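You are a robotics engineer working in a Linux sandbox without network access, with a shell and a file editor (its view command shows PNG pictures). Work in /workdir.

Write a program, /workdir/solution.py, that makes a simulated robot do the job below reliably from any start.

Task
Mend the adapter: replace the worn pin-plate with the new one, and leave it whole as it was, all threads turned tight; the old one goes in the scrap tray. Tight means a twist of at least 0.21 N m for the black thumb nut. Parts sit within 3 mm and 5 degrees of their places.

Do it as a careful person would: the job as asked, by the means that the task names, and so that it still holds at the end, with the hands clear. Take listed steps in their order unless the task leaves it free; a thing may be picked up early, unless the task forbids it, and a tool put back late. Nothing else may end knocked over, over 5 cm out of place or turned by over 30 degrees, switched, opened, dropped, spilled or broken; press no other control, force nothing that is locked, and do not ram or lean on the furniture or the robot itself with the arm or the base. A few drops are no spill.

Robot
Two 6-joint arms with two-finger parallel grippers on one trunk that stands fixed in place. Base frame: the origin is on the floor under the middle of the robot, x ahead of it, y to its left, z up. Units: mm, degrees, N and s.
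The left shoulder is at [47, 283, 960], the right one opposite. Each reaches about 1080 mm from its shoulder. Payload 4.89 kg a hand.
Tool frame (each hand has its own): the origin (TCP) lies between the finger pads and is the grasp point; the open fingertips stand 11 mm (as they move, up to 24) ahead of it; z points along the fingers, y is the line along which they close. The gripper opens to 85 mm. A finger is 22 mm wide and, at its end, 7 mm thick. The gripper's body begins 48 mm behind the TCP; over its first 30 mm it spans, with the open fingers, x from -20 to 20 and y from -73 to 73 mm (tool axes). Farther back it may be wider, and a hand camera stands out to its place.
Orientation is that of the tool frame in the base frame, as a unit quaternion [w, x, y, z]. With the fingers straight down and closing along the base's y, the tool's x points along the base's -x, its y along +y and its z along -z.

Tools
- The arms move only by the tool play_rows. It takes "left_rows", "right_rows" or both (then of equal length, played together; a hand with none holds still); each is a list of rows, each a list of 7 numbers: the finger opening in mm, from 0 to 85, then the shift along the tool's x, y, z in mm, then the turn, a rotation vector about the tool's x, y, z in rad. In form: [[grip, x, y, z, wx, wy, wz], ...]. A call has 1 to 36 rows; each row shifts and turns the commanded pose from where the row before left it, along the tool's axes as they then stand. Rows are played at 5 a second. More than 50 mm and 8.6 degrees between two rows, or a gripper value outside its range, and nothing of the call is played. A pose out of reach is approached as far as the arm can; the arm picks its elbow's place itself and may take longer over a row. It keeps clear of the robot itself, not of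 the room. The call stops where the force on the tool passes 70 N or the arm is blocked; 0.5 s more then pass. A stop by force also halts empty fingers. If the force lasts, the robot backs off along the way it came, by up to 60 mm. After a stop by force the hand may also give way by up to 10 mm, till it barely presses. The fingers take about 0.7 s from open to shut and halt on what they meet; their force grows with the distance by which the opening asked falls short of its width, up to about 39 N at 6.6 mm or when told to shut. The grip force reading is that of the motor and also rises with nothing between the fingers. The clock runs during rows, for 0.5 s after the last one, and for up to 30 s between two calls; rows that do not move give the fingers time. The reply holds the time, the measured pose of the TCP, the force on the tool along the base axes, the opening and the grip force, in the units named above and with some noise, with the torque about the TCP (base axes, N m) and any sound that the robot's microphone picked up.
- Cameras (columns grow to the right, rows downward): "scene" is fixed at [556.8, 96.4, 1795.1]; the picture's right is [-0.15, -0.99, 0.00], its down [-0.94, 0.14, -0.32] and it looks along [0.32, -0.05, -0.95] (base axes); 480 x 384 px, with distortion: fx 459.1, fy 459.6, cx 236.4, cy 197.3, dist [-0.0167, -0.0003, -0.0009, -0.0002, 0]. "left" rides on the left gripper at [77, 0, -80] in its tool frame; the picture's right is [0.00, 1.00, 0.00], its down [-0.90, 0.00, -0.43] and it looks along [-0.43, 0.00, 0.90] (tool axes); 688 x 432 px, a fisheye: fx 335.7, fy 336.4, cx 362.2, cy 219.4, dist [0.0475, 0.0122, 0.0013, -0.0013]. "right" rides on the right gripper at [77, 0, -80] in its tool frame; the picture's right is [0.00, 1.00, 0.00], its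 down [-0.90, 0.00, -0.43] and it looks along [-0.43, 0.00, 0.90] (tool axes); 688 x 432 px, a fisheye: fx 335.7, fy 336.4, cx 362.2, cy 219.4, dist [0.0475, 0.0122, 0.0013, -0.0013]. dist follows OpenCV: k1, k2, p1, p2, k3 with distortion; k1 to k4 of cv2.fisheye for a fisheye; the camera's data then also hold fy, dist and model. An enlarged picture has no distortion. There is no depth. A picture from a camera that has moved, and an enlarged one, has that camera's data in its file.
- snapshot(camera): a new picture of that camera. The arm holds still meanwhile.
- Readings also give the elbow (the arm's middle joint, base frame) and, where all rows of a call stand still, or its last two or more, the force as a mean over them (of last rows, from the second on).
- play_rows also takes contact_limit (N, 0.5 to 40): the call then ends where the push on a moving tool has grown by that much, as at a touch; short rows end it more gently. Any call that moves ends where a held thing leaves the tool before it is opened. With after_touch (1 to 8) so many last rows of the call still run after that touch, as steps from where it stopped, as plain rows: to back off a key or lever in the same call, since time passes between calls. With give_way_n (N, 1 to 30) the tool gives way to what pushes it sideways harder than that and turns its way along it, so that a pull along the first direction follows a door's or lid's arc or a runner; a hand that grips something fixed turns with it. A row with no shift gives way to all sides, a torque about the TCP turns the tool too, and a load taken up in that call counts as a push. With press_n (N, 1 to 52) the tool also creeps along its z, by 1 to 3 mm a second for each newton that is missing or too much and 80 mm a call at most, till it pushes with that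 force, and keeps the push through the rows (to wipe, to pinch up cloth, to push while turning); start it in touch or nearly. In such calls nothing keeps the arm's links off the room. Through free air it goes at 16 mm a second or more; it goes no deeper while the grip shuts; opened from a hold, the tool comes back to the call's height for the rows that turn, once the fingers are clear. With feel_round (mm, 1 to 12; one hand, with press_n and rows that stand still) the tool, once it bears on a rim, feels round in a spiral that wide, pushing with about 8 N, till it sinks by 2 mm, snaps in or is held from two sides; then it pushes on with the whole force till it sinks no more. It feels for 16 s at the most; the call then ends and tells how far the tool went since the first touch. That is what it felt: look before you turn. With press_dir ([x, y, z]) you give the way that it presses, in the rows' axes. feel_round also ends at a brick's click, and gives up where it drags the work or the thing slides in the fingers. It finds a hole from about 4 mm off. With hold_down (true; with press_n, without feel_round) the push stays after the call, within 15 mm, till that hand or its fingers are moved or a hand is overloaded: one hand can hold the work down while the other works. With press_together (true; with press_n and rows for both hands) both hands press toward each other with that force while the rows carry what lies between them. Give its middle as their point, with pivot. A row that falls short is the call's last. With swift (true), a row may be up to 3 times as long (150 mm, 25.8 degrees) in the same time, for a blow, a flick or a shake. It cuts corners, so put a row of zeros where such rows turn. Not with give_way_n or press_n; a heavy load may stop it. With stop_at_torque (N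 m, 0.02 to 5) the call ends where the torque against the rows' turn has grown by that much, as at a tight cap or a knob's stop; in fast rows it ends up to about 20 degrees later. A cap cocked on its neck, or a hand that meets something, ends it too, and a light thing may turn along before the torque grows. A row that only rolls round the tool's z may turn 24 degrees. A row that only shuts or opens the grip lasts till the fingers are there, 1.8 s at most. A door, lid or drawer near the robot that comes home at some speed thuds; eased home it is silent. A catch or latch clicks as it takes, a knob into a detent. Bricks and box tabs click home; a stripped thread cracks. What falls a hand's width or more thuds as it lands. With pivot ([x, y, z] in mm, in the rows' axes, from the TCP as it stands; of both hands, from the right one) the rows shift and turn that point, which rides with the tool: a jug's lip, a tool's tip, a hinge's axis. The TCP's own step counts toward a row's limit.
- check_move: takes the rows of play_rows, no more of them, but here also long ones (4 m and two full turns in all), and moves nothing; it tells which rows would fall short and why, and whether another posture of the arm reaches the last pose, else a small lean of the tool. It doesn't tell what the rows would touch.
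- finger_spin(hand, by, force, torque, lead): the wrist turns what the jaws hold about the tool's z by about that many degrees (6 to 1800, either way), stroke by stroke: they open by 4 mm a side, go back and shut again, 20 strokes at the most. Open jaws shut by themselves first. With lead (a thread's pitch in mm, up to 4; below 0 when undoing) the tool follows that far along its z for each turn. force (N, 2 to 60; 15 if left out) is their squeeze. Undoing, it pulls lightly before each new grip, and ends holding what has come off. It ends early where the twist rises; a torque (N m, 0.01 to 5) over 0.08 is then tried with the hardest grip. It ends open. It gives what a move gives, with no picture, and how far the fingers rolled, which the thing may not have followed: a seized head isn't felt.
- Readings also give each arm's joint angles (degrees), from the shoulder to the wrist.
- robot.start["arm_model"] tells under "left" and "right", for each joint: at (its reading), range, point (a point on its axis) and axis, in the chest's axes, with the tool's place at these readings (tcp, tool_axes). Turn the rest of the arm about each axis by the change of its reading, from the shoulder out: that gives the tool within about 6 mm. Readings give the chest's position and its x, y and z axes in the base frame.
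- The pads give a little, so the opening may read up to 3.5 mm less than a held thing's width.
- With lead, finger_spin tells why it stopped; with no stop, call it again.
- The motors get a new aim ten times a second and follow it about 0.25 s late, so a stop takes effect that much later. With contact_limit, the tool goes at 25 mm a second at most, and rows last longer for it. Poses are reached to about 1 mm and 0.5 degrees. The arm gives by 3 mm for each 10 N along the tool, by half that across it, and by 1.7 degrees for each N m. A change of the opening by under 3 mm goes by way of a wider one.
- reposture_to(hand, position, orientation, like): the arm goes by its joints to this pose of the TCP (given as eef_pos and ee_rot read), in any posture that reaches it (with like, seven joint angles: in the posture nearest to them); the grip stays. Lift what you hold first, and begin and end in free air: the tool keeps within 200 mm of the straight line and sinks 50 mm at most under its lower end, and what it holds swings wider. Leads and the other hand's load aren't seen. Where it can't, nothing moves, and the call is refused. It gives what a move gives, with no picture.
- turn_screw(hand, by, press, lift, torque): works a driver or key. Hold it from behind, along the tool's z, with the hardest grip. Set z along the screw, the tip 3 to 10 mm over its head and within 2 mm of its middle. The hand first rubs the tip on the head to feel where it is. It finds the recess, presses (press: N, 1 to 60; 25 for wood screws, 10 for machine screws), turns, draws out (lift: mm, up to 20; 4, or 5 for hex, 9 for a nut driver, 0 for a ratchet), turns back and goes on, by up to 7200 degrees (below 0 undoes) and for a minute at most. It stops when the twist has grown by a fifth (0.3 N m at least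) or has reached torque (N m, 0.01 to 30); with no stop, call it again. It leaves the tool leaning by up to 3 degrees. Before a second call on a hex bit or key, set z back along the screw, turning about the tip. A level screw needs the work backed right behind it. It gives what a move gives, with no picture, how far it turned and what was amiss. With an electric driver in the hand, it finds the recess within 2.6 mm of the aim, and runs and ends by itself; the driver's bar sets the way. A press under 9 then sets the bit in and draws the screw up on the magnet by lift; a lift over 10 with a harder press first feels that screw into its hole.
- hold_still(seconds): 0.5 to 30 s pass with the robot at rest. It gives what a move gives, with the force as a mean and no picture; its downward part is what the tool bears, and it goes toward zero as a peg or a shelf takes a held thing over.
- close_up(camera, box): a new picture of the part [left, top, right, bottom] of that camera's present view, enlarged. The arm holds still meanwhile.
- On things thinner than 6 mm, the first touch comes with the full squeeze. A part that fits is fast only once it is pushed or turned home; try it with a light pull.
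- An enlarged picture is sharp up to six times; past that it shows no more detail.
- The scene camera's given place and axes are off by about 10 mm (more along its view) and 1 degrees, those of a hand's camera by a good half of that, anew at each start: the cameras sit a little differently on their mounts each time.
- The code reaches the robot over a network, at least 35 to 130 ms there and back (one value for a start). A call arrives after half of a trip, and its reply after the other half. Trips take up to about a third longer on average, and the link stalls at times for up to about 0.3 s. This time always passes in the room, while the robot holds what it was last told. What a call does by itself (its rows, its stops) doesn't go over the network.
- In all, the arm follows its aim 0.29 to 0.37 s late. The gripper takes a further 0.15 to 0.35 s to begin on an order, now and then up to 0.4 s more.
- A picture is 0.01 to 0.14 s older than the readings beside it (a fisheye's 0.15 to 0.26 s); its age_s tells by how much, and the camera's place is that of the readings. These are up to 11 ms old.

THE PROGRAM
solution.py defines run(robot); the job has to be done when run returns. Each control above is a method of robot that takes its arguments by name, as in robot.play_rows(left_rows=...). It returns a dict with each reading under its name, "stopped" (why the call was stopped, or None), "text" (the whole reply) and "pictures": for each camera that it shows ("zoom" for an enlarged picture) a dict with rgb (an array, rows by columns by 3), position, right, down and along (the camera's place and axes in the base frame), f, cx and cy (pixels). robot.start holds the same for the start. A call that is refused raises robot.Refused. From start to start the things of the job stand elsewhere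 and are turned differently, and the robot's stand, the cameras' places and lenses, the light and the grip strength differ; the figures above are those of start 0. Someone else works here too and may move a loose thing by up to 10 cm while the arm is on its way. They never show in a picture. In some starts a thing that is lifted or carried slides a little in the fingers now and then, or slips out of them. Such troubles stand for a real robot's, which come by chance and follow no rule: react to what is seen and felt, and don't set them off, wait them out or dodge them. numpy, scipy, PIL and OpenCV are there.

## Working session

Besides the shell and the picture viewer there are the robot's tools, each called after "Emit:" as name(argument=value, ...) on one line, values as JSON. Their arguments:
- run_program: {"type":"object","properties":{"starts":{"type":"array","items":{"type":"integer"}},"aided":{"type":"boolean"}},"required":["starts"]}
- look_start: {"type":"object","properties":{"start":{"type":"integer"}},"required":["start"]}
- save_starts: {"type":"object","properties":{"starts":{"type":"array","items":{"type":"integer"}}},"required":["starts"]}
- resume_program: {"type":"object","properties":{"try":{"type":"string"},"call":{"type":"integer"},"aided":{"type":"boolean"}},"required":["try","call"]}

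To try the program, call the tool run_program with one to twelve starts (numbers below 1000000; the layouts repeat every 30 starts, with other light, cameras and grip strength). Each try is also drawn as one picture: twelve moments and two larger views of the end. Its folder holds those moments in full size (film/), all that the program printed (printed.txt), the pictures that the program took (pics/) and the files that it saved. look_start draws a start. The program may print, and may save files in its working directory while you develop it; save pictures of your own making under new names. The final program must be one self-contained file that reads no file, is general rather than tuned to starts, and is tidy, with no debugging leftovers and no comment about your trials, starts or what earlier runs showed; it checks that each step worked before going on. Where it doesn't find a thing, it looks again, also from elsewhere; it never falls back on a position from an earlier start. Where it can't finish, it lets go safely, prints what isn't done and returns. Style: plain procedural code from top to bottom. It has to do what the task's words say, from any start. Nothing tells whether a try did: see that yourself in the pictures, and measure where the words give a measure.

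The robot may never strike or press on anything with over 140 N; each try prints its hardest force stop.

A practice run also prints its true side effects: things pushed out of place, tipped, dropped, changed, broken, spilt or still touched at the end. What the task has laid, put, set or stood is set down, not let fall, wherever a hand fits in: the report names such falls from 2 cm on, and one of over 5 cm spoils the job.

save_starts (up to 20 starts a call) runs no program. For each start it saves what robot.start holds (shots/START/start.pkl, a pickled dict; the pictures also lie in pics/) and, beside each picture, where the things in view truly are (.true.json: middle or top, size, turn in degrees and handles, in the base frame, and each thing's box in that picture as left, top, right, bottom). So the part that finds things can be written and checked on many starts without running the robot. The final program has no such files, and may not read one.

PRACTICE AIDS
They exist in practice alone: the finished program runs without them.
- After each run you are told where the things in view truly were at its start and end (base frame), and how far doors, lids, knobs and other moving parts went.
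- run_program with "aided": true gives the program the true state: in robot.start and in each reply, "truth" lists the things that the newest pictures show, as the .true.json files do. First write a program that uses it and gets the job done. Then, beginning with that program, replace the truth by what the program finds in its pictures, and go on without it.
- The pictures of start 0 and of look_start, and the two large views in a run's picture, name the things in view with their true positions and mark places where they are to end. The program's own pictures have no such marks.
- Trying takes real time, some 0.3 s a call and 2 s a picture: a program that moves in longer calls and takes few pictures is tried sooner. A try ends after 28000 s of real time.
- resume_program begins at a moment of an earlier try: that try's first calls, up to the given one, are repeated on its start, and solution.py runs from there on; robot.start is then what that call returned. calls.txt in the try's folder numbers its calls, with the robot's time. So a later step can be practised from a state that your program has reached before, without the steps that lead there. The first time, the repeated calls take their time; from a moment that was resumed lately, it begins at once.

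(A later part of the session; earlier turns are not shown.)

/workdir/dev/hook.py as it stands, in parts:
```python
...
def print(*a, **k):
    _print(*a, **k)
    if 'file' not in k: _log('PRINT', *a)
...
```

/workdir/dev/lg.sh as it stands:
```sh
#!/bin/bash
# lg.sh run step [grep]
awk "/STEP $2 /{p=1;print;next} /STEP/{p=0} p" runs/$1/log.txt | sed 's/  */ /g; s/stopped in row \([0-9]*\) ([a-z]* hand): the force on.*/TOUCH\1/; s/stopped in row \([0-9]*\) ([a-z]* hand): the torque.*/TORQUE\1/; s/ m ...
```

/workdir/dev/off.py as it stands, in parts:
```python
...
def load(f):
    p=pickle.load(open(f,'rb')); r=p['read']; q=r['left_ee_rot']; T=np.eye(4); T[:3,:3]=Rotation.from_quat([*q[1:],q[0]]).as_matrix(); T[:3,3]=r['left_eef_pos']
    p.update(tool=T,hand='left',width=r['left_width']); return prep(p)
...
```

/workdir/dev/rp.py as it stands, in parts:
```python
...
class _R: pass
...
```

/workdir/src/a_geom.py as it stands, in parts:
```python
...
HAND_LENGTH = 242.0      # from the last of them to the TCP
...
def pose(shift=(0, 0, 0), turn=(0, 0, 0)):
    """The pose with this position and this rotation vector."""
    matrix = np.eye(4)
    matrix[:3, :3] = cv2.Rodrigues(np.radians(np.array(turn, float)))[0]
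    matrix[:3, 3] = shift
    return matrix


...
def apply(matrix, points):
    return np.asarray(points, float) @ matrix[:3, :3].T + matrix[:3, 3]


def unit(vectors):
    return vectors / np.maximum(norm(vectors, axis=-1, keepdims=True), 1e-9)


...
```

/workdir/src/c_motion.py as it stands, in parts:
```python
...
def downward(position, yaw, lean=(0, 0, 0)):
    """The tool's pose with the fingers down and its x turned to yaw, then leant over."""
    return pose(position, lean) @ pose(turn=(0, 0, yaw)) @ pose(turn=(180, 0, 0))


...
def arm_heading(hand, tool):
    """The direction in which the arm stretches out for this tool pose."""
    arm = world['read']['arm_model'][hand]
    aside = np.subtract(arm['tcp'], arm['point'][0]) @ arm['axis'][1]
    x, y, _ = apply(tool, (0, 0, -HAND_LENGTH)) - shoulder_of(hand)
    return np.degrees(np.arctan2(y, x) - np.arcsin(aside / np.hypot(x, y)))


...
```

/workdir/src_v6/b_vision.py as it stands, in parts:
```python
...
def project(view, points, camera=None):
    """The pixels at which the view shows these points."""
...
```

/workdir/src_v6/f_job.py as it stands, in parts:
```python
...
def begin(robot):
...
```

```bash
cd /workdir; for r in 4 16; do echo == $r; bash dev/lg.sh 036_start$r 4 . 230 | tail -n +14 | grep -v "FIT.*adopt" ; done
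```

```text
== 4
 143 322.9 set_down l 3 [907.1 305.4 825.6] [89.6 0.3 -0.2] q -91.6 F [-0.9 -1.1 -1.5] Mz 0.0 w 24.1
 144 325.7 lower l 10 [907.6 305.1 794.0] [89.6 0.3 -0.2] q -91.6 F [0.9 0.6 -2.2] Mz -0.01 w 24.1
 145 328.8 lower l 23 [907.5 305.0 785.4] [89.6 0.3 -0.2] q -91.6 F [0.1 -0.7 -1.3] Mz -0.02 w 24.1 TOUCH12
 146 330.6 set_grip release l 3 [907.5 305.0 785.4] [89.6 0.3 -0.2] q -91.6 F [-0.3 -1.3 0.5] Mz -0.03 w 35.1
 147 332.4 release l 5 [907.5 305.3 809.7] [89.6 0.3 -0.2] q -91.6 F [0.9 0.1 0.2] Mz 0.01 w 35.1
 148 338.0 travel park l 24 [871.0 304.8 808.6] [179.9 0.2 -15.1] q -1.4 F [0.0 -1.0 0.0] Mz -0.01 w 0.2
 149 341.9 park l 16 [872.2 304.2 768.3] [179.9 0.2 -15.1] q -1.4 F [-0.7 0.2 0.0] Mz 0.01 w 0.2
 150 349.9 park l 36 [942.7 305.2 768.9] [179.9 0.2 -15.1] q -1.4 F [-0.6 0.2 0.6] Mz 0.01 w 0.2
 151 354.7 park l 20 [977.4 304.8 768.8] [179.9 0.2 -15.1] q -1.3 F [0.1 -0.5 0.1] Mz 0.01 w 0.2
 152 356.7 park l 6 [947.5 305.4 769.0] [179.9 0.2 -15.1] q -1.4 F [-0.5 -0.3 0.4] Mz 0.02 w 0.2
 153 359.3 park l 9 [947.7 304.9 828.1] [179.9 0.2 -15.1] q -1.3 F [-1.0 0.4 -0.4] Mz -0.05 w 0.2
 155 362.4 travel views_round l 11 [845.7 305.7 911.2] [180. -0.2 0. ] q -1.5 F [-0.3 0.3 0.2] Mz 0.01 w 85.2
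 158 366.1 travel views_round l 10 [835.3 423.7 910.4] [180. -0.2 0. ] q -10.3 F [0.2 -0.1 0.0] Mz 0.0 w 85.2
 161 370.1 travel views_round l 12 [733.4 304.6 909.6] [180. 0.3 -0.1] q -1.4 F [0.6 -0.4 0.3] Mz 0.02 w 85.2
 164 374.2 travel views_round l 12 [835.7 185.8 910.3] [180. -0.1 -0. ] q 7.3 F [-0.6 -0.3 0.6] Mz 0.0 w 85.2
 165 374.2 EXAMINE 018 bridge [907.5 305. ] True [987.96 304.76 752.44] yaw -90 tilt 90 e 0.76 ([988.0 305.0 752.0] -90.0 90) 16s
 166 397.5 travel push_free l 17 [1020.3 363.8 793.2] [179.9 -0. -14.7] q -4.9 F [-0.6 0.2 0.2] Mz -0.04 w 0.2
 167 400.5 push_free l 11 [1020.1 362.8 767.9] [179.9 -0. -15.2] q -4.8 F [-0.2 0.0 0.3] Mz 0.03 w 0.2
 168 408.2 push_free l 35 [956.0 363.6 767.7] [179.9 -0. -14.8] q -5.3 F [0.8 0.2 -0.8] Mz 0.02 w 0.2
 169 410.0 push_free l 5 [954.9 363.6 792.4] [179.9 -0. -14.8] q -5.3 F [0.0 0.2 -0.1] Mz -0.01 w 0.2
 169 410.0 PRINT Trying again: the fingers cannot get at the bridge.
 171 413.4 travel views_round l 12 [845.8 304.2 910.5] [180. -0.1 -0. ] q -1.4 F [-0.4 -0.3 -0.6] Mz -0.04 w 85.3
 174 417.2 travel views_round l 11 [835.3 424.9 910.4] [180. -0.1 -0. ] q -10.4 F [-1.2 0.1 -0.3] Mz -0.03 w 85.3
 177 421.2 travel views_round l 12 [735.0 305.5 910.5] [180. -0.1 -0. ] q -1.7 F [0.9 -0.4 -0.7] Mz 0.04 w 85.3
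 180 425.2 travel views_round l 12 [835.0 184.1 909.8] [180. 0.1 0.1] q 7.4 F [-0.4 -0.2 0.2] Mz 0.0 w 85.3
 181 425.2 EXAMINE 029 bridge [971.96 304.81] True [921.97 350.56 752.52] yaw -85 tilt 90 e 0.77 ([923.0 351.0 752.0] -85.0 90) 30s
 183 451.6 travel hover l 26 [916.6 414.7 793.0] [274.4 -44.7 -3.6] q 68.4 F [-0.1 -0.3 -0.1] Mz -0.01 w 42.7 the left forearm leant on something up to 10 N
 185 453.2 align l 3 [917.6 413.3 789.4] [274.6 -44.9 -3.7] q 68.7 F [0.6 0.7 -0.1] Mz -0.01 w 42.7 the left forearm leant on something up to 22 N
 186 454.6 align l 3 [917.4 413.4 789.1] [274.4 -44.9 -3.6] q 68.5 F [0.1 0.0 0.6] Mz 0.0 w 42.7 the left forearm leant on something up to 35 N hardest press of base trunk or arm so far: 35 N
 187 455.9 align l 3 [917.5 414.2 788.4] [274.6 -44.5 -3.7] q 68.7 F [1.0 0.3 -0.6] Mz -0.01 w 42.7 the left forearm leant on something up to 36 N hardest press of base trunk or arm so far: 36 N
 188 457.3 align l 3 [917.4 413.7 788.6] [274.6 -44.8 -3.8] q 68.6 F [1.0 0.1 0.2] Mz 0.02 w 42.7 the left forearm leant on something up to 54 N hardest press of base trunk or arm so far: 54 N
 189 458.6 align l 3 [917.6 414.0 788.4] [274.4 -44.6 -3.7] q 68.5 F [0.6 0.6 -0.1] Mz -0.02 w 42.7 the left forearm leant on something up to 56 N hardest press of base trunk or arm so far: 56 N
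 190 460.6 align l 3 [917.5 401.3 790.5] [274.6 -45.1 -3.5] q 69.8 F [0.3 -0.3 -0.5] Mz -0.03 w 42.7 the left forearm leant on something up to 72 N hardest press of base trunk or arm so far: 72 N stops so far: 1 stopped in row 3 (
 191 466.8 travel rest l 27 [599.6 379.6 1079.8] [180.2 -0.1 -0. ] q -9.9 F [1.1 0.0 0.0] Mz -0.02 w 42.7 hardest press of base trunk or arm so far: 72 N stops so far: 1
 192 469.0 travel rest r 7 [549.9 -380.1 1080.1] [180. 0.1 -0. ] q -11.2 F [-0.3 0.0 -0.7] Mz -0.01 w 85.3 hardest press of base trunk or arm so far: 72 N stops so far: 1
 192 469.0 PRINT Stopped: the left arm stopped: stopped in row 3 (left hand): the arm was blocked (forearm on something outside); the commanded pose is now the measured one. Not done: take off the bridge; take off the guide plate;
 192 469.0 END wall 671
== 16
 154 351.3 travel park l 31 [927.9 400.1 826.4] [90. -0. -0.] q -97.5 F [0.4 -0.1 -0.6] Mz 0.02 w 24.1
 155 351.3 FIT 022 measure_held bridge 0.91 1 [927.8 400.05 782.18 0.02 0.08 90.11] d [0.29 0.02 0.16 0. 0.22 0.26] ([928.0 400.0 798.0] -90.0 0)
 157 353.2 set_down l 3 [928.0 400.0 826.0] [89.5 -0. -0. ] q -98.0 F [0.0 -1.1 -1.2] Mz 0.01 w 24.1
 158 356.1 lower l 11 [928.1 400.3 794.6] [89.5 -0. -0. ] q -98.0 F [0.3 0.0 -1.5] Mz -0.01 w 24.1
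 159 359.5 lower l 23 [928.5 400.3 784.5] [89.5 -0.2 -0.1] q -98.1 F [-0.3 -0.2 -0.3] Mz 0.01 w 24.1 TOUCH14
 160 361.4 set_grip release l 3 [928.5 400.3 784.5] [89.5 -0.2 0. ] q -98.1 F [-0.3 -0.8 -0.3] Mz 0.01 w 35.4
 161 363.2 release l 5 [928.6 399.1 809.1] [89.5 -0.2 0. ] q -98.0 F [-0.2 -0.8 -0.4] Mz 0.0 w 35.4
 162 368.5 travel park l 20 [891.5 401.0 808.7] [179.9 0.3 -15.3] q -8.4 F [-0.7 0.1 0.3] Mz -0.01 w 0.0
 163 372.5 park l 16 [890.5 399.9 768.1] [179.9 -0.1 -14.9] q -8.3 F [0.1 0.6 -0.3] Mz 0.03 w 0.0
 164 380.4 park l 36 [961.3 399.9 767.9] [179.9 -0.1 -14.9] q -7.6 F [-1.0 -0.2 0.5] Mz 0.03 w 0.0
 165 384.2 park l 15 [986.3 399.5 768.4] [179.9 -0.1 -14.9] q -7.4 F [-1.0 -0.3 0.1] Mz 0.01 w 0.0
 166 386.1 park l 6 [957.0 399.7 768.6] [179.9 -0.1 -14.9] q -7.7 F [-0.2 -0.8 0.0] Mz 0.03 w 0.0
 167 388.7 park l 9 [956.1 399.0 827.7] [179.9 -0.1 -14.9] q -7.6 F [0.0 1.1 0.2] Mz -0.01 w 0.0
 169 392.3 travel views_round l 10 [897.8 399.9 910.8] [180. 0. 0.1] q -7.9 F [0.5 0.3 0.0] Mz 0.0 w 85.0
 172 395.9 travel views_round l 11 [883.9 519.9 908.8] [179.9 0. 0.1] q -16.3 F [0.3 -0.5 0.3] Mz -0.01 w 85.0
 175 399.7 travel views_round l 12 [786.7 400.4 910.7] [180.3 0.1 -0.1] q -8.7 F [0.1 0.4 0.2] Mz -0.02 w 85.0
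 178 403.5 travel views_round l 12 [885.2 278.6 908.4] [179.9 -0.1 -0.2] q 0.4 F [0.8 -0.2 0.3] Mz 0.02 w 85.0
 179 403.5 EXAMINE 028 bridge [927.5 400. ] False ([997.0 400.0 752.0] -90.0 90) 15s
 180 423.0 travel places l 13 [748.0 279.4 1030.3] [179.9 0. 0.2] q 0.4 F [0.2 -0.4 -0.3] Mz -0.03 w 85.0
 183 428.9 travel views_round l 14 [896.4 371.0 911.8] [179.9 0. 0.2] q -6.0 F [-0.5 0.3 0.3] Mz 0.0 w 85.0
 186 432.4 travel views_round l 10 [888.5 487.4 910.3] [180.3 0.1 -0.1] q -13.6 F [0.3 -0.5 -0.1] Mz 0.01 w 85.0
 189 436.2 travel views_round l 12 [783.9 364.5 910.3] [179.9 -0. -0.2] q -6.4 F [0.1 0.6 0.0] Mz 0.0 w 85.0
 192 440.1 travel views_round l 12 [885.0 249.2 909.6] [179.9 -0. -0.2] q 2.4 F [0.0 0.1 -0.9] Mz -0.02 w 85.0
 193 440.1 EXAMINE 034 bridge [1002.5 367.5] True [996.66 400.12 751.93] yaw 90 tilt 90 e 0.73 ([997.0 400.0 752.0] -90.0 90) 19s
 194 463.4 travel push_free l 16 [1028.4 458.4 791.7] [180.5 0.2 -14.7] q -10.0 F [0.7 -0.6 0.1] Mz -0.01 w 0.3
 195 466.2 push_free l 10 [1027.7 458.2 768.2] [180.6 -0.2 -14.9] q -10.0 F [0.0 -0.8 0.7] Mz -0.01 w 0.3
 196 473.9 push_free l 35 [962.0 457.4 767.8] [180.2 0.3 -15.1] q -11.1 F [0.6 0.5 0.0] Mz -0.01 w 0.3
 197 475.7 push_free l 5 [961.7 457.2 792.0] [180.2 0.3 -15.1] q -11.1 F [-0.6 0.0 -0.9] Mz 0.03 w 0.3
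 197 475.7 PRINT Trying again: the fingers cannot get at the bridge.
 199 478.7 travel views_round l 11 [896.8 400.3 910.4] [179.9 0. 0.1] q -7.9 F [0.3 -0.5 0.1] Mz -0.01 w 85.1
 202 482.3 travel views_round l 11 [885.9 520.5 909.4] [179.9 0. 0.1] q -16.3 F [-0.2 0.3 -0.5] Mz 0.03 w 85.1
 205 486.0 travel views_round l 12 [787.6 397.8 909.8] [179.9 0.1 -0.1] q -8.9 F [0.2 0.8 -0.3] Mz -0.01 w 85.1
 208 489.9 travel views_round l 12 [886.2 282.9 911.9] [180.3 0. -0. ] q 0.5 F [0.0 0.0 -0.7] Mz 0.01 w 85.1
 209 489.9 EXAMINE 045 bridge [980.66 400.02] False ([968.0 393.0 752.0] -59.0 90) 16s
 210 510.3 travel places l 13 [748.9 278.7 1028.0] [179.8 -0. -0.2] q 0.4 F [-0.1 -0.1 0.5] Mz -0.02 w 85.1
 213 516.0 travel views_round l 14 [893.8 398.2 908.2] [180.2 -0.1 0.2] q -7.6 F [-0.4 1.2 0.3] Mz -0.02 w 85.1
 216 519.5 travel views_round l 10 [886.1 518.6 912.0] [179.7 0.1 -0.2] q -16.4 F [-0.8 -0.1 0.2] Mz 0.02 w 85.1
 219 523.2 travel views_round l 12 [787.0 396.6 909.6] [180.2 -0.2 0.1] q -8.6 F [0.0 0.3 0.3] Mz 0.05 w 85.1
 222 527.0 travel views_round l 12 [886.4 278.0 910.7] [180.2 -0.2 0.1] q 0.7 F [0.0 0.5 0.2] Mz -0.05 w 85.1
 223 527.0 EXAMINE 051 bridge [972.5 397.5] True [967.47 393.06 751.38] yaw 121 tilt 90 e 0.67 ([968.0 393.0 752.0] -59.0 90) 15s
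 225 551.5 travel hover l 29 [934.8 448.4 842.7] [300.3 -38.2 -22.6] q 101.6 F [-0.6 -0.1 0.7] Mz 0.03 w 43.4 the left forearm leant on something up to 30 N stops so far: 1 stopped in row 28 (left hand): the arm was blocked; the c
 226 558.1 travel rest l 29 [599.3 381.2 1081.2] [179.9 -0. -0.1] q -10.3 F [0.3 -0.3 0.2] Mz -0.01 w 43.4 stops so far: 1
 227 560.2 travel rest r 7 [550.4 -380.1 1079.9] [180. 0. -0.] q -11.1 F [-0.4 0.8 -1.4] Mz 0.03 w 85.1 stops so far: 1
 227 560.2 PRINT Stopped: the left arm stopped: stopped in row 28 (left hand): the arm was blocked; the commanded pose is now the measured one. Not done: take off the bridge; take off the guide plate; take off the worn pin-plate; 
 227 560.2 END wall 801
```

```bash
cd /workdir && for r in 3 2 10; do echo == $r; grep -E "STEP (4|5|8|10) |push_free| park |EXAMINE|PRINT|END|leant" runs/036_start$r/log.txt | sed 's/  */ /g' | cut -c1-190; done
```

```text
== 3
 70 161.4 travel park l 36 [813.6, 301.1, 893.7] [159.6 -0.1 -0.1] q -21.6 F [0.2, -0.1, -0.2] Mz 0.0 w 0.0 heard: thud stopped in row 27 (left hand): the held thing left the tool; the comma
 71 163.4 PRINT Trying again: the first nut has slipped out of the fingers.
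 83 178.0 EXAMINE 009 first nut [813.64 301.04] True [817.12 285.2 748.48] yaw -66 tilt 0 e 0.73 ([818.0, 285.0, 748.0], -63.0, 0) ([835.0, 99.0, 852.0], -90.0, 0) 10s
 131 306.7 travel park l 36 [797.5, 356.1, 815.7] [98.2 0. -0.2] q -87.3 F [-0.1, -0.6, -0.9] Mz 0.02 w 29.7
 132 308.5 travel park l 5 [795.3, 364.8, 808.1] [90.3 0. -0.2] q -95.9 F [0.9, 0.8, 0.1] Mz -0.03 w 29.7
 139 320.2 STEP 4 bring left bridge wall 483
 149 343.7 travel park l 33 [922.4, 468.3, 824.6] [90.3 0. -0.2] q -101.8 F [0.0, -0.1, -1.0] Mz -0.01 w 23.9
 157 360.3 travel park l 20 [887.2, 466.6, 808.0] [180. 0. -14.9] q -13.1 F [-0.2, -0.2, 0.7] Mz 0.0 w 0.0
 158 364.2 move park l 16 [884.4, 468.3, 768.1] [180. 0. -14.9] q -13.3 F [-0.8, 0.3, 0.1] Mz 0.04 w 0.0
 159 372.2 move park l 36 [955.4, 469.0, 769.5] [180. 0. -14.9] q -12.2 F [-0.4, 0.5, 0.3] Mz 0.03 w 0.0
 160 376.4 move park l 17 [982.2, 468.8, 769.4] [180. 0. -14.9] q -11.8 F [-1.2, -0.8, 0.5] Mz 0.0 w 0.0
 161 378.3 move park l 6 [953.0, 469.0, 769.1] [180. 0. -14.9] q -12.2 F [0.0, 0.0, -0.3] Mz 0.03 w 0.0
 162 380.9 move park l 9 [954.4, 468.6, 829.3] [180. 0. -14.9] q -12.2 F [-0.3, -0.8, -0.1] Mz -0.02 w 0.0
 174 396.3 EXAMINE 025 bridge [922.5 467.5] True [997.61 466.43 756.96] yaw 90 tilt 132 e 0.55 ([993.0, 466.0, 752.0], -90.0, 90) 15s
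 174 396.3 PRINT Trying again: the fingers cannot get at the bridge.
 186 428.5 EXAMINE 036 bridge [985.74 466.39] False ([993.0, 466.0, 752.0], -90.0, 90) 24s
 202 473.4 EXAMINE 042 bridge [997.5 472.5] True [998.08 465.59 756.85] yaw -91 tilt 133 e 0.55 ([993.0, 466.0, 752.0], -90.0, 90) 16s
 202 473.4 PRINT Trying again: the fingers cannot get at the bridge.
 214 505.4 EXAMINE 053 bridge [986.34 466.03] False ([993.0, 466.0, 752.0], -90.0, 90) 15s
 230 549.0 EXAMINE 059 bridge [997.5 472.5] True [1011.43 465.95 744.35] yaw 89 tilt 47 e 0.63 ([993.0, 466.0, 752.0], -90.0, 90) 15s
 230 549.0 PRINT Trying again: the fingers cannot get at the bridge.
 242 582.3 EXAMINE 070 bridge [1023.13 465.73] False ([993.0, 466.0, 752.0], -90.0, 90) 15s
 258 626.1 EXAMINE 076 bridge [997.5 472.5] True [1010.39 466.32 745.49] yaw -90 tilt 47 e 0.66 ([993.0, 466.0, 752.0], -90.0, 90) 14s
 258 626.1 PRINT Trying again: the fingers cannot get at the bridge.
 270 658.3 EXAMINE 087 bridge [1022.1 466.48] True [1009.27 466.55 746.18] yaw 90 tilt 46 e 0.63 ([993.0, 466.0, 752.0], -90.0, 90) 14s
 270 658.3 PRINT Trying again: the fingers cannot get at the bridge.
 282 691.2 EXAMINE 098 bridge [1020.88 466.67] True [1011.12 466.27 744.82] yaw 90 tilt 46 e 0.63 ([993.0, 466.0, 752.0], -90.0, 90) 14s
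 282 691.2 PRINT Trying again: the fingers cannot get at the bridge.
 294 724.2 EXAMINE 109 bridge [1022.66 466.28] False ([993.0, 466.0, 752.0], -90.0, 90) 14s
 310 767.5 EXAMINE 115 bridge [997.5 472.5] True [998.41 465.79 756.49] yaw 89 tilt 132 e 0.54 ([993.0, 466.0, 752.0], -90.0, 90) 15s
 310 767.5 PRINT Trying again: the fingers cannot get at the bridge.
 322 799.4 EXAMINE 126 bridge [986.57 466.31] True [997.68 465.78 757.19] yaw 89 tilt 131 e 0.55 ([993.0, 466.0, 752.0], -90.0, 90) 16s
 322 799.4 PRINT Trying again: the fingers cannot get at the bridge.
 334 832.2 EXAMINE 137 bridge [985.69 465.97] False ([993.0, 466.0, 752.0], -90.0, 90) 15s
 350 876.1 EXAMINE 143 bridge [997.5 472.5] False ([993.0, 466.0, 752.0], -90.0, 90) 14s
 362 906.0 EXAMINE 149 bridge [992.5 410. ] False ([993.0, 466.0, 752.0], -90.0, 90) 14s
 376 941.7 EXAMINE 155 bridge [1000. 467.5] False ([993.0, 466.0, 752.0], -90.0, 90) 14s
 388 971.3 EXAMINE 161 bridge [1000. 405.] False ([993.0, 466.0, 752.0], -90.0, 90) 14s
 400 1001.6 EXAMINE 167 bridge [1000. 530.] True [1010.66 466.26 744.93] yaw -90 tilt 46 e 0.67 ([993.0, 466.0, 752.0], -90.0, 90) 14s
 400 1001.6 PRINT Trying again: the fingers cannot get at the bridge.
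 412 1034.7 EXAMINE 178 bridge [1022.19 466.43] True [1010.73 466.17 744.52] yaw 89 tilt 46 e 0.63 ([993.0, 466.0, 752.0], -90.0, 90) 15s
 412 1034.7 PRINT Trying again: the fingers cannot get at the bridge.
 424 1067.6 EXAMINE 189 bridge [1022.32 465.9 ] False ([993.0, 466.0, 752.0], -90.0, 90) 14s
 440 1110.3 EXAMINE 195 bridge [997.5 472.5] False ([993.0, 466.0, 752.0], -90.0, 90) 14s
 452 1140.4 EXAMINE 201 bridge [992.5 410. ] False ([993.0, 466.0, 752.0], -90.0, 90) 15s
 466 1176.4 EXAMINE 207 bridge [997.5 465. ] False ([993.0, 466.0, 752.0], -90.0, 90) 14s
 470 1202.6 PRINT Stopped: the bridge is nowhere to be seen. Not done: take off the bridge; take off the guide plate; take off the worn pin-plate; fit the new pin-plate; fit the guide plate;
 470 1202.6 END wall 1676
== 2
 67 151.3 travel park l 36 [730.6, 244.9, 815.9] [90. 0.1 -0.2] q -86.5 F [0.6, 0.8, -0.1] Mz 0.01 w 29.7
 68 152.8 travel park l 4 [730.5, 244.9, 807.5] [90.1 0.1 -0.2] q -86.4 F [-0.5, 0.1, -0.8] Mz 0.01 w 29.7
 121 273.4 travel park l 36 [735.6, 326.1, 807.3] [90.2 -0.1 0.1] q -93.3 F [0.2, 0.2, -1.0] Mz -0.01 w 30.3
 122 274.9 travel park l 4 [735.6, 325.9, 807.3] [90.2 -0.1 0.1] q -93.2 F [-0.5, -0.2, -0.2] Mz 0.01 w 30.3
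 129 285.7 STEP 4 bring left bridge wall 454
 140 309.6 travel park l 29 [910.7, 318.7, 821.9] [89.8 -0.1 -0.1] q -92.4 F [-0.1, 0.4, -1.3] Mz 0.06 w 24.1
 148 326.1 travel park l 20 [872.4, 319.5, 809.2] [180. 0.2 -14.8] q -2.4 F [0.3, -0.6, 0.0] Mz 0.01 w 0.4
 149 330.0 move park l 16 [873.0, 318.0, 768.7] [180. 0.3 -14.8] q -2.3 F [0.6, 0.1, 0.1] Mz -0.04 w 0.4
 150 337.9 move park l 36 [945.5, 319.0, 769.4] [180.1 -0.2 -15.1] q -2.2 F [-0.2, -0.7, -0.7] Mz 0.02 w 0.4
 151 342.8 move park l 21 [982.6, 319.0, 769.0] [180.1 -0.7 -14.8] q -2.1 F [0.7, 0.1, -0.6] Mz -0.02 w 0.4
 152 344.7 move park l 6 [952.3, 319.3, 768.7] [180.1 -0.7 -14.8] q -2.2 F [0.9, -0.3, 0.7] Mz 0.0 w 0.4
 153 347.2 move park l 9 [953.3, 319.4, 829.4] [180.1 -0.7 -14.8] q -2.2 F [-0.7, -0.1, 0.3] Mz -0.02 w 0.4
 165 361.9 EXAMINE 018 bridge [910. 320.] True [993.14 319.93 752.25] yaw 90 tilt 90 e 0.70 ([993.0, 321.0, 752.0], -90.0, 90) 16s
 166 384.7 travel push_free l 16 [1028.3, 376.2, 794.3] [180. -0.2 -15.1] q -5.6 F [0.4, 0.3, 0.3] Mz -0.01 w 0.0
 167 387.6 move push_free l 11 [1022.7, 377.4, 768.4] [180. -0.2 -15.1] q -5.7 F [-0.2, 0.5, 0.3] Mz -0.02 w 0.0
 168 395.1 move push_free l 34 [959.6, 379.9, 767.0] [179.3 0.1 -15.1] q -6.9 F [0.5, -0.4, 0.3] Mz -0.02 w 0.0
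 169 396.8 move push_free l 5 [959.8, 377.7, 791.5] [179.3 0.1 -15.2] q -6.7 F [0.1, 0.4, -0.3] Mz -0.02 w 0.0
 169 396.8 PRINT Trying again: the fingers cannot get at the bridge.
 181 410.7 EXAMINE 029 bridge [977.14 319.98] False ([965.0, 315.0, 752.0], -60.0, 90) 31s
 195 447.7 EXAMINE 035 bridge [970. 317.5] True [964.06 313.85 752.96] yaw -60 tilt 90 e 0.76 ([965.0, 315.0, 752.0], -60.0, 90) 16s
 204 490.3 travel park l 36 [822.8, 418.2, 955.5] [112.8 -44.5 1.5] q -97.4 F [-0.2, 0.0, -1.3] Mz -0.01 w 32.0
 205 492.8 travel park l 9 [811.8, 423.0, 914.1] [ 92.2 -45.2 4.3] q -119.5 F [0.7, 0.0, -2.0] Mz 0.02 w 32.0
 221 526.6 travel park l 36 [729.7, 157.0, 928.0] [111.4 34.4 -9.7] q -45.1 F [0.1, -0.7, -2.1] Mz 0.0 w 23.9
 222 530.9 travel park l 18 [714.8, 81.7, 819.8] [90.3 45.4 -0.1] q -51.9 F [-0.3, 0.0, -1.5] Mz 0.0 w 23.9
 229 541.7 STEP 5 bring left guide plate wall 801
 239 565.1 travel park l 34 [810.3, 435.9, 802.2] [90.1 -0.2 0.2] q -101.4 F [-0.6, -0.2, -1.2] Mz 0.01 w 54.0
 261 606.2 travel park l 25 [685.4, -96.3, 804.6] [90.2 -0.2 -0. ] q -59.9 F [0.2, 0.5, -1.5] Mz 0.01 w 50.1
 290 677.8 STEP 8 bring left guide plate wall 1019
 318 735.8 STEP 10 bring left bridge wall 1145
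 341 782.0 END wall 1211
== 10
 67 151.5 travel park l 36 [805.7, 386.6, 866.4] [89.8 0.2 -0.3] q -98.0 F [0.5, -0.6, 0.1] Mz 0.05 w 29.6
 68 153.4 travel park l 6 [804.4, 384.6, 806.8] [89.8 0.2 -0.3] q -97.8 F [-1.0, -0.1, -0.5] Mz -0.02 w 29.6
 123 277.5 travel park l 36 [729.9, 364.4, 824.8] [92.8 0.2 0.2] q -94.0 F [0.9, 0.6, -0.6] Mz -0.03 w 29.0
 124 279.2 travel park l 5 [728.7, 367.1, 805.7] [90.1 0.2 0.1] q -96.8 F [0.8, -0.4, 0.2] Mz 0.0 w 29.0
 131 290.3 STEP 4 bring left bridge wall 432
 142 313.1 travel park l 26 [883.9, 414.4, 825.3] [89.7 -0.2 0.4] q -99.4 F [0.0, -0.2, -1.5] Mz -0.01 w 24.0
 149 324.0 STEP 5 bring left guide plate wall 476
 159 349.1 travel park l 36 [904.2, 587.3, 802.3] [90. 0.2 -0.5] q -110.2 F [-0.2, -0.2, -1.2] Mz -0.03 w 54.1
 167 364.5 travel park l 20 [854.1, 589.4, 807.7] [180. -0.1 -14.9] q -22.7 F [0.0, 0.1, -0.5] Mz 0.03 w 0.2
 168 368.4 move park l 16 [852.7, 591.0, 769.3] [180. -0.1 -14.9] q -22.8 F [0.4, 0.8, 0.6] Mz 0.01 w 0.2
 169 373.3 move park l 36 [890.1, 589.6, 771.2] [180. -0.1 -15.1] q -21.7 F [1.1, -0.8, 3.6] Mz 0.0 w 0.2 stopped in row 21 (left hand): the force on the tool changed by as much as was asked
 170 375.1 move park l 6 [861.0, 590.1, 769.2] [180. -0.1 -14.9] q -22.5 F [-0.9, 0.4, -0.1] Mz -0.02 w 0.2
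 171 377.6 move park l 9 [860.4, 590.8, 829.9] [180. -0.1 -14.9] q -22.6 F [0.5, -0.3, 1.0] Mz -0.01 w 0.2
 183 392.1 EXAMINE 022 guide plate [905. 590.] True [929.71 590.88 745. ] yaw 90 tilt 0 e 0.81 ([930.0, 591.0, 749.0], -90.0, 0) 23s
 195 421.7 EXAMINE 037 board [905. 590.] True [929.62 590.74 751.24] yaw 90 tilt 0 e 0.66 ([930.0, 591.0, 757.0], -90.0, 0) 14s
 206 459.4 travel park l 36 [799.9, 403.3, 822.9] [90.4 -0.1 0.2] q -98.7 F [1.0, -0.1, 0.1] Mz 0.0 w 0.0 stopped in row 22 (left hand): the held thing left the tool; the commanded pose is n
 207 461.2 PRINT Trying again: the board has slipped out of the fingers.
 219 477.3 EXAMINE 054 board [797.76 402.81] True [775.29 382.02 751.77] yaw 9 tilt 20 e 0.69 ([774.0, 382.0, 758.0], -171.0, 19) 12s
 234 519.9 travel park l 33 [701.4, 264.8, 806.7] [90.2 0.3 0. ] q -87.9 F [-0.1, 0.1, -0.5] Mz 0.01 w 22.0
 242 536.0 travel push_free l 22 [936.2, 503.3, 790.5] [92.5 -0.2 -0.2] q -101.8 F [-0.5, -0.3, 0.6] Mz 0.01 w 0.2
 243 538.9 move push_free l 11 [935.1, 506.8, 765.3] [92.4 -0. 0.2] q -101.9 F [-0.3, -0.6, -0.3] Mz 0.0 w 0.2
 244 546.6 move push_free l 35 [932.6, 569.7, 765.5] [92.4 -0. 0.2] q -105.9 F [-0.1, -0.3, -0.1] Mz -0.01 w 0.2
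 245 548.3 move push_free l 5 [933.6, 570.9, 788.7] [92.4 -0. 0.2] q -106.0 F [0.1, -0.1, 0.7] Mz 0.01 w 0.2
 245 548.3 PRINT Trying again: the fingers cannot get at the guide plate.
 257 563.3 EXAMINE 070 guide plate [931.26 591.22] True [926.6 650.59 745.15] yaw 93 tilt 0 e 0.74 ([927.0, 651.0, 749.0], -87.0, 0) 13s
 270 609.7 travel park l 25 [687.1, 54.5, 802.3] [89.9 0.1 0.1] q -70.5 F [0.4, -0.1, -1.7] Mz 0.01 w 49.8
 305 680.4 STEP 8 bring left guide plate wall 948
 360 792.2 STEP 10 bring left bridge wall 1123
 379 834.0 END wall 1168
```

```bash
cd /workdir && cat > dev/w6.py <<'E'
exec(open('dev/rp.py').read())
ims=[]
for k,cam in ((62,'left'),(25,'left'),(14,'left'),(62,'right'),(25,'right'),(14,'right')):
    d=pickle.load(open('shots/%d/start.pkl'%k,'rb')); p=d['pictures'][cam]
    C=np.eye(4); C[:3]=np.transpose([p[x] for x in ('right','down','along','position')])
    b=[t['centre'] for t in json.load(open('shots/%d/pics/000_scene.true.json'%k))['things'] if t['name']=='worn pin-plate'][0]; b=np.r_[b[:2],0]
    im=cv2.convertScaleAbs(p['rgb'][...,::-1].copy(),alpha=1.4)
    def L(a,c,col):
        px=project(p,np.linspace(a,c,30)+b,C); cv2.polylines(im,[px.round().astype(np.int32)],False,col,1,cv2.LINE_AA)
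    for s in (1,-1): L((-255,600*s,740),(400,600*s,740),(0,255,0))
    L((-255,-600,740),(-255,600,740),(0,255,0))
    L((-290,645,0),(-290,645,1100),(0,0,255)); L((-290,645,0),(400,645,0),(0,0,255)); L((-290,645,1000),(400,645,1000),(0,0,255))
    L((-372,450,910),(-800,450,910),(0,255,255)); L((-372,450,910),(-372,900,910),(0,255,255))
    ims.append(im)
cv2.imwrite('dev/o.png',np.vstack([np.hstack([ims[i+3],ims[i]]) for i in range(3)]))
for h in ('left','right'):
    a=d['arm_model'][h]; print(h,a['point'],a['tcp'])
r=_R(); r.start=d; begin(r)
for by,T in ((105,downward((916.6,414.7,793),274.4,(-44.7,-3.6,0))),(105,downward((917.5,401.3,790.5),274.4,(-45.1,-3.5,0))),(105,downward((934.8,448.4,842.7),300.3,(-38.2,-22.6,0))),(55,downward((708.2,384.3,773.2),178,(-0.9,-25.5,0))),(205,downward((927,651,762),93)),(55,downward((780,480,1030),180))):
    across=pose(turn=(0,0,arm_heading('left',T)))[:3,1]; w=apply(T,(0,0,-HAND_LENGTH)); inw=unit(np.cross(across,T[:3,2]))
    print(w,w+100*inw+127*across,(w+100*inw+127*across)[1]-by,(w+100*inw+100*across)[1]-by)
E
python dev/w6.py
```

```text
left [[60.0, 420.0, 0.0], [112.5, 292.4, 0.0], [112.5, 292.4, 0.0], [83.3, 422.0, 424.4], [444.9, 570.8, 397.6], [493.2, 453.4, 397.6], [585.7, 491.4, 297.6]] [585.7, 491.4, 155.5]
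right [[60.0, -420.0, 0.0], [3.2, -294.2, 0.0], [3.2, -294.2, 0.0], [163.2, -365.7, 408.8], [519.3, -205.0, 377.0], [467.0, -89.2, 377.0], [558.2, -47.9, 277.1]] [558.3, -47.7, 135.1]
[902.9  584.8  964.58] [768.56 670.98 990.18] 565.9783477135098 540.6138590739165
[904.21 572.61 960.91] [770.93 660.61 985.86] 555.6057908231426 530.1136176548107
[ 848.61  594.09 1015.65] [ 709.29  674.76 1001.16] 569.7584977153144 544.7255395214792
[604.02 387.98 991.6 ] [491.03 495.59 949.41] 440.5940421851458 414.0787663974869
[ 927.  651. 1004.] [ 784.63  727.56 1004.  ] 522.5570584482209 497.7990587728716
[ 780.  480. 1272.] [ 649.77  575.75 1272.  ] 520.7519995096511 494.72873493182954
```

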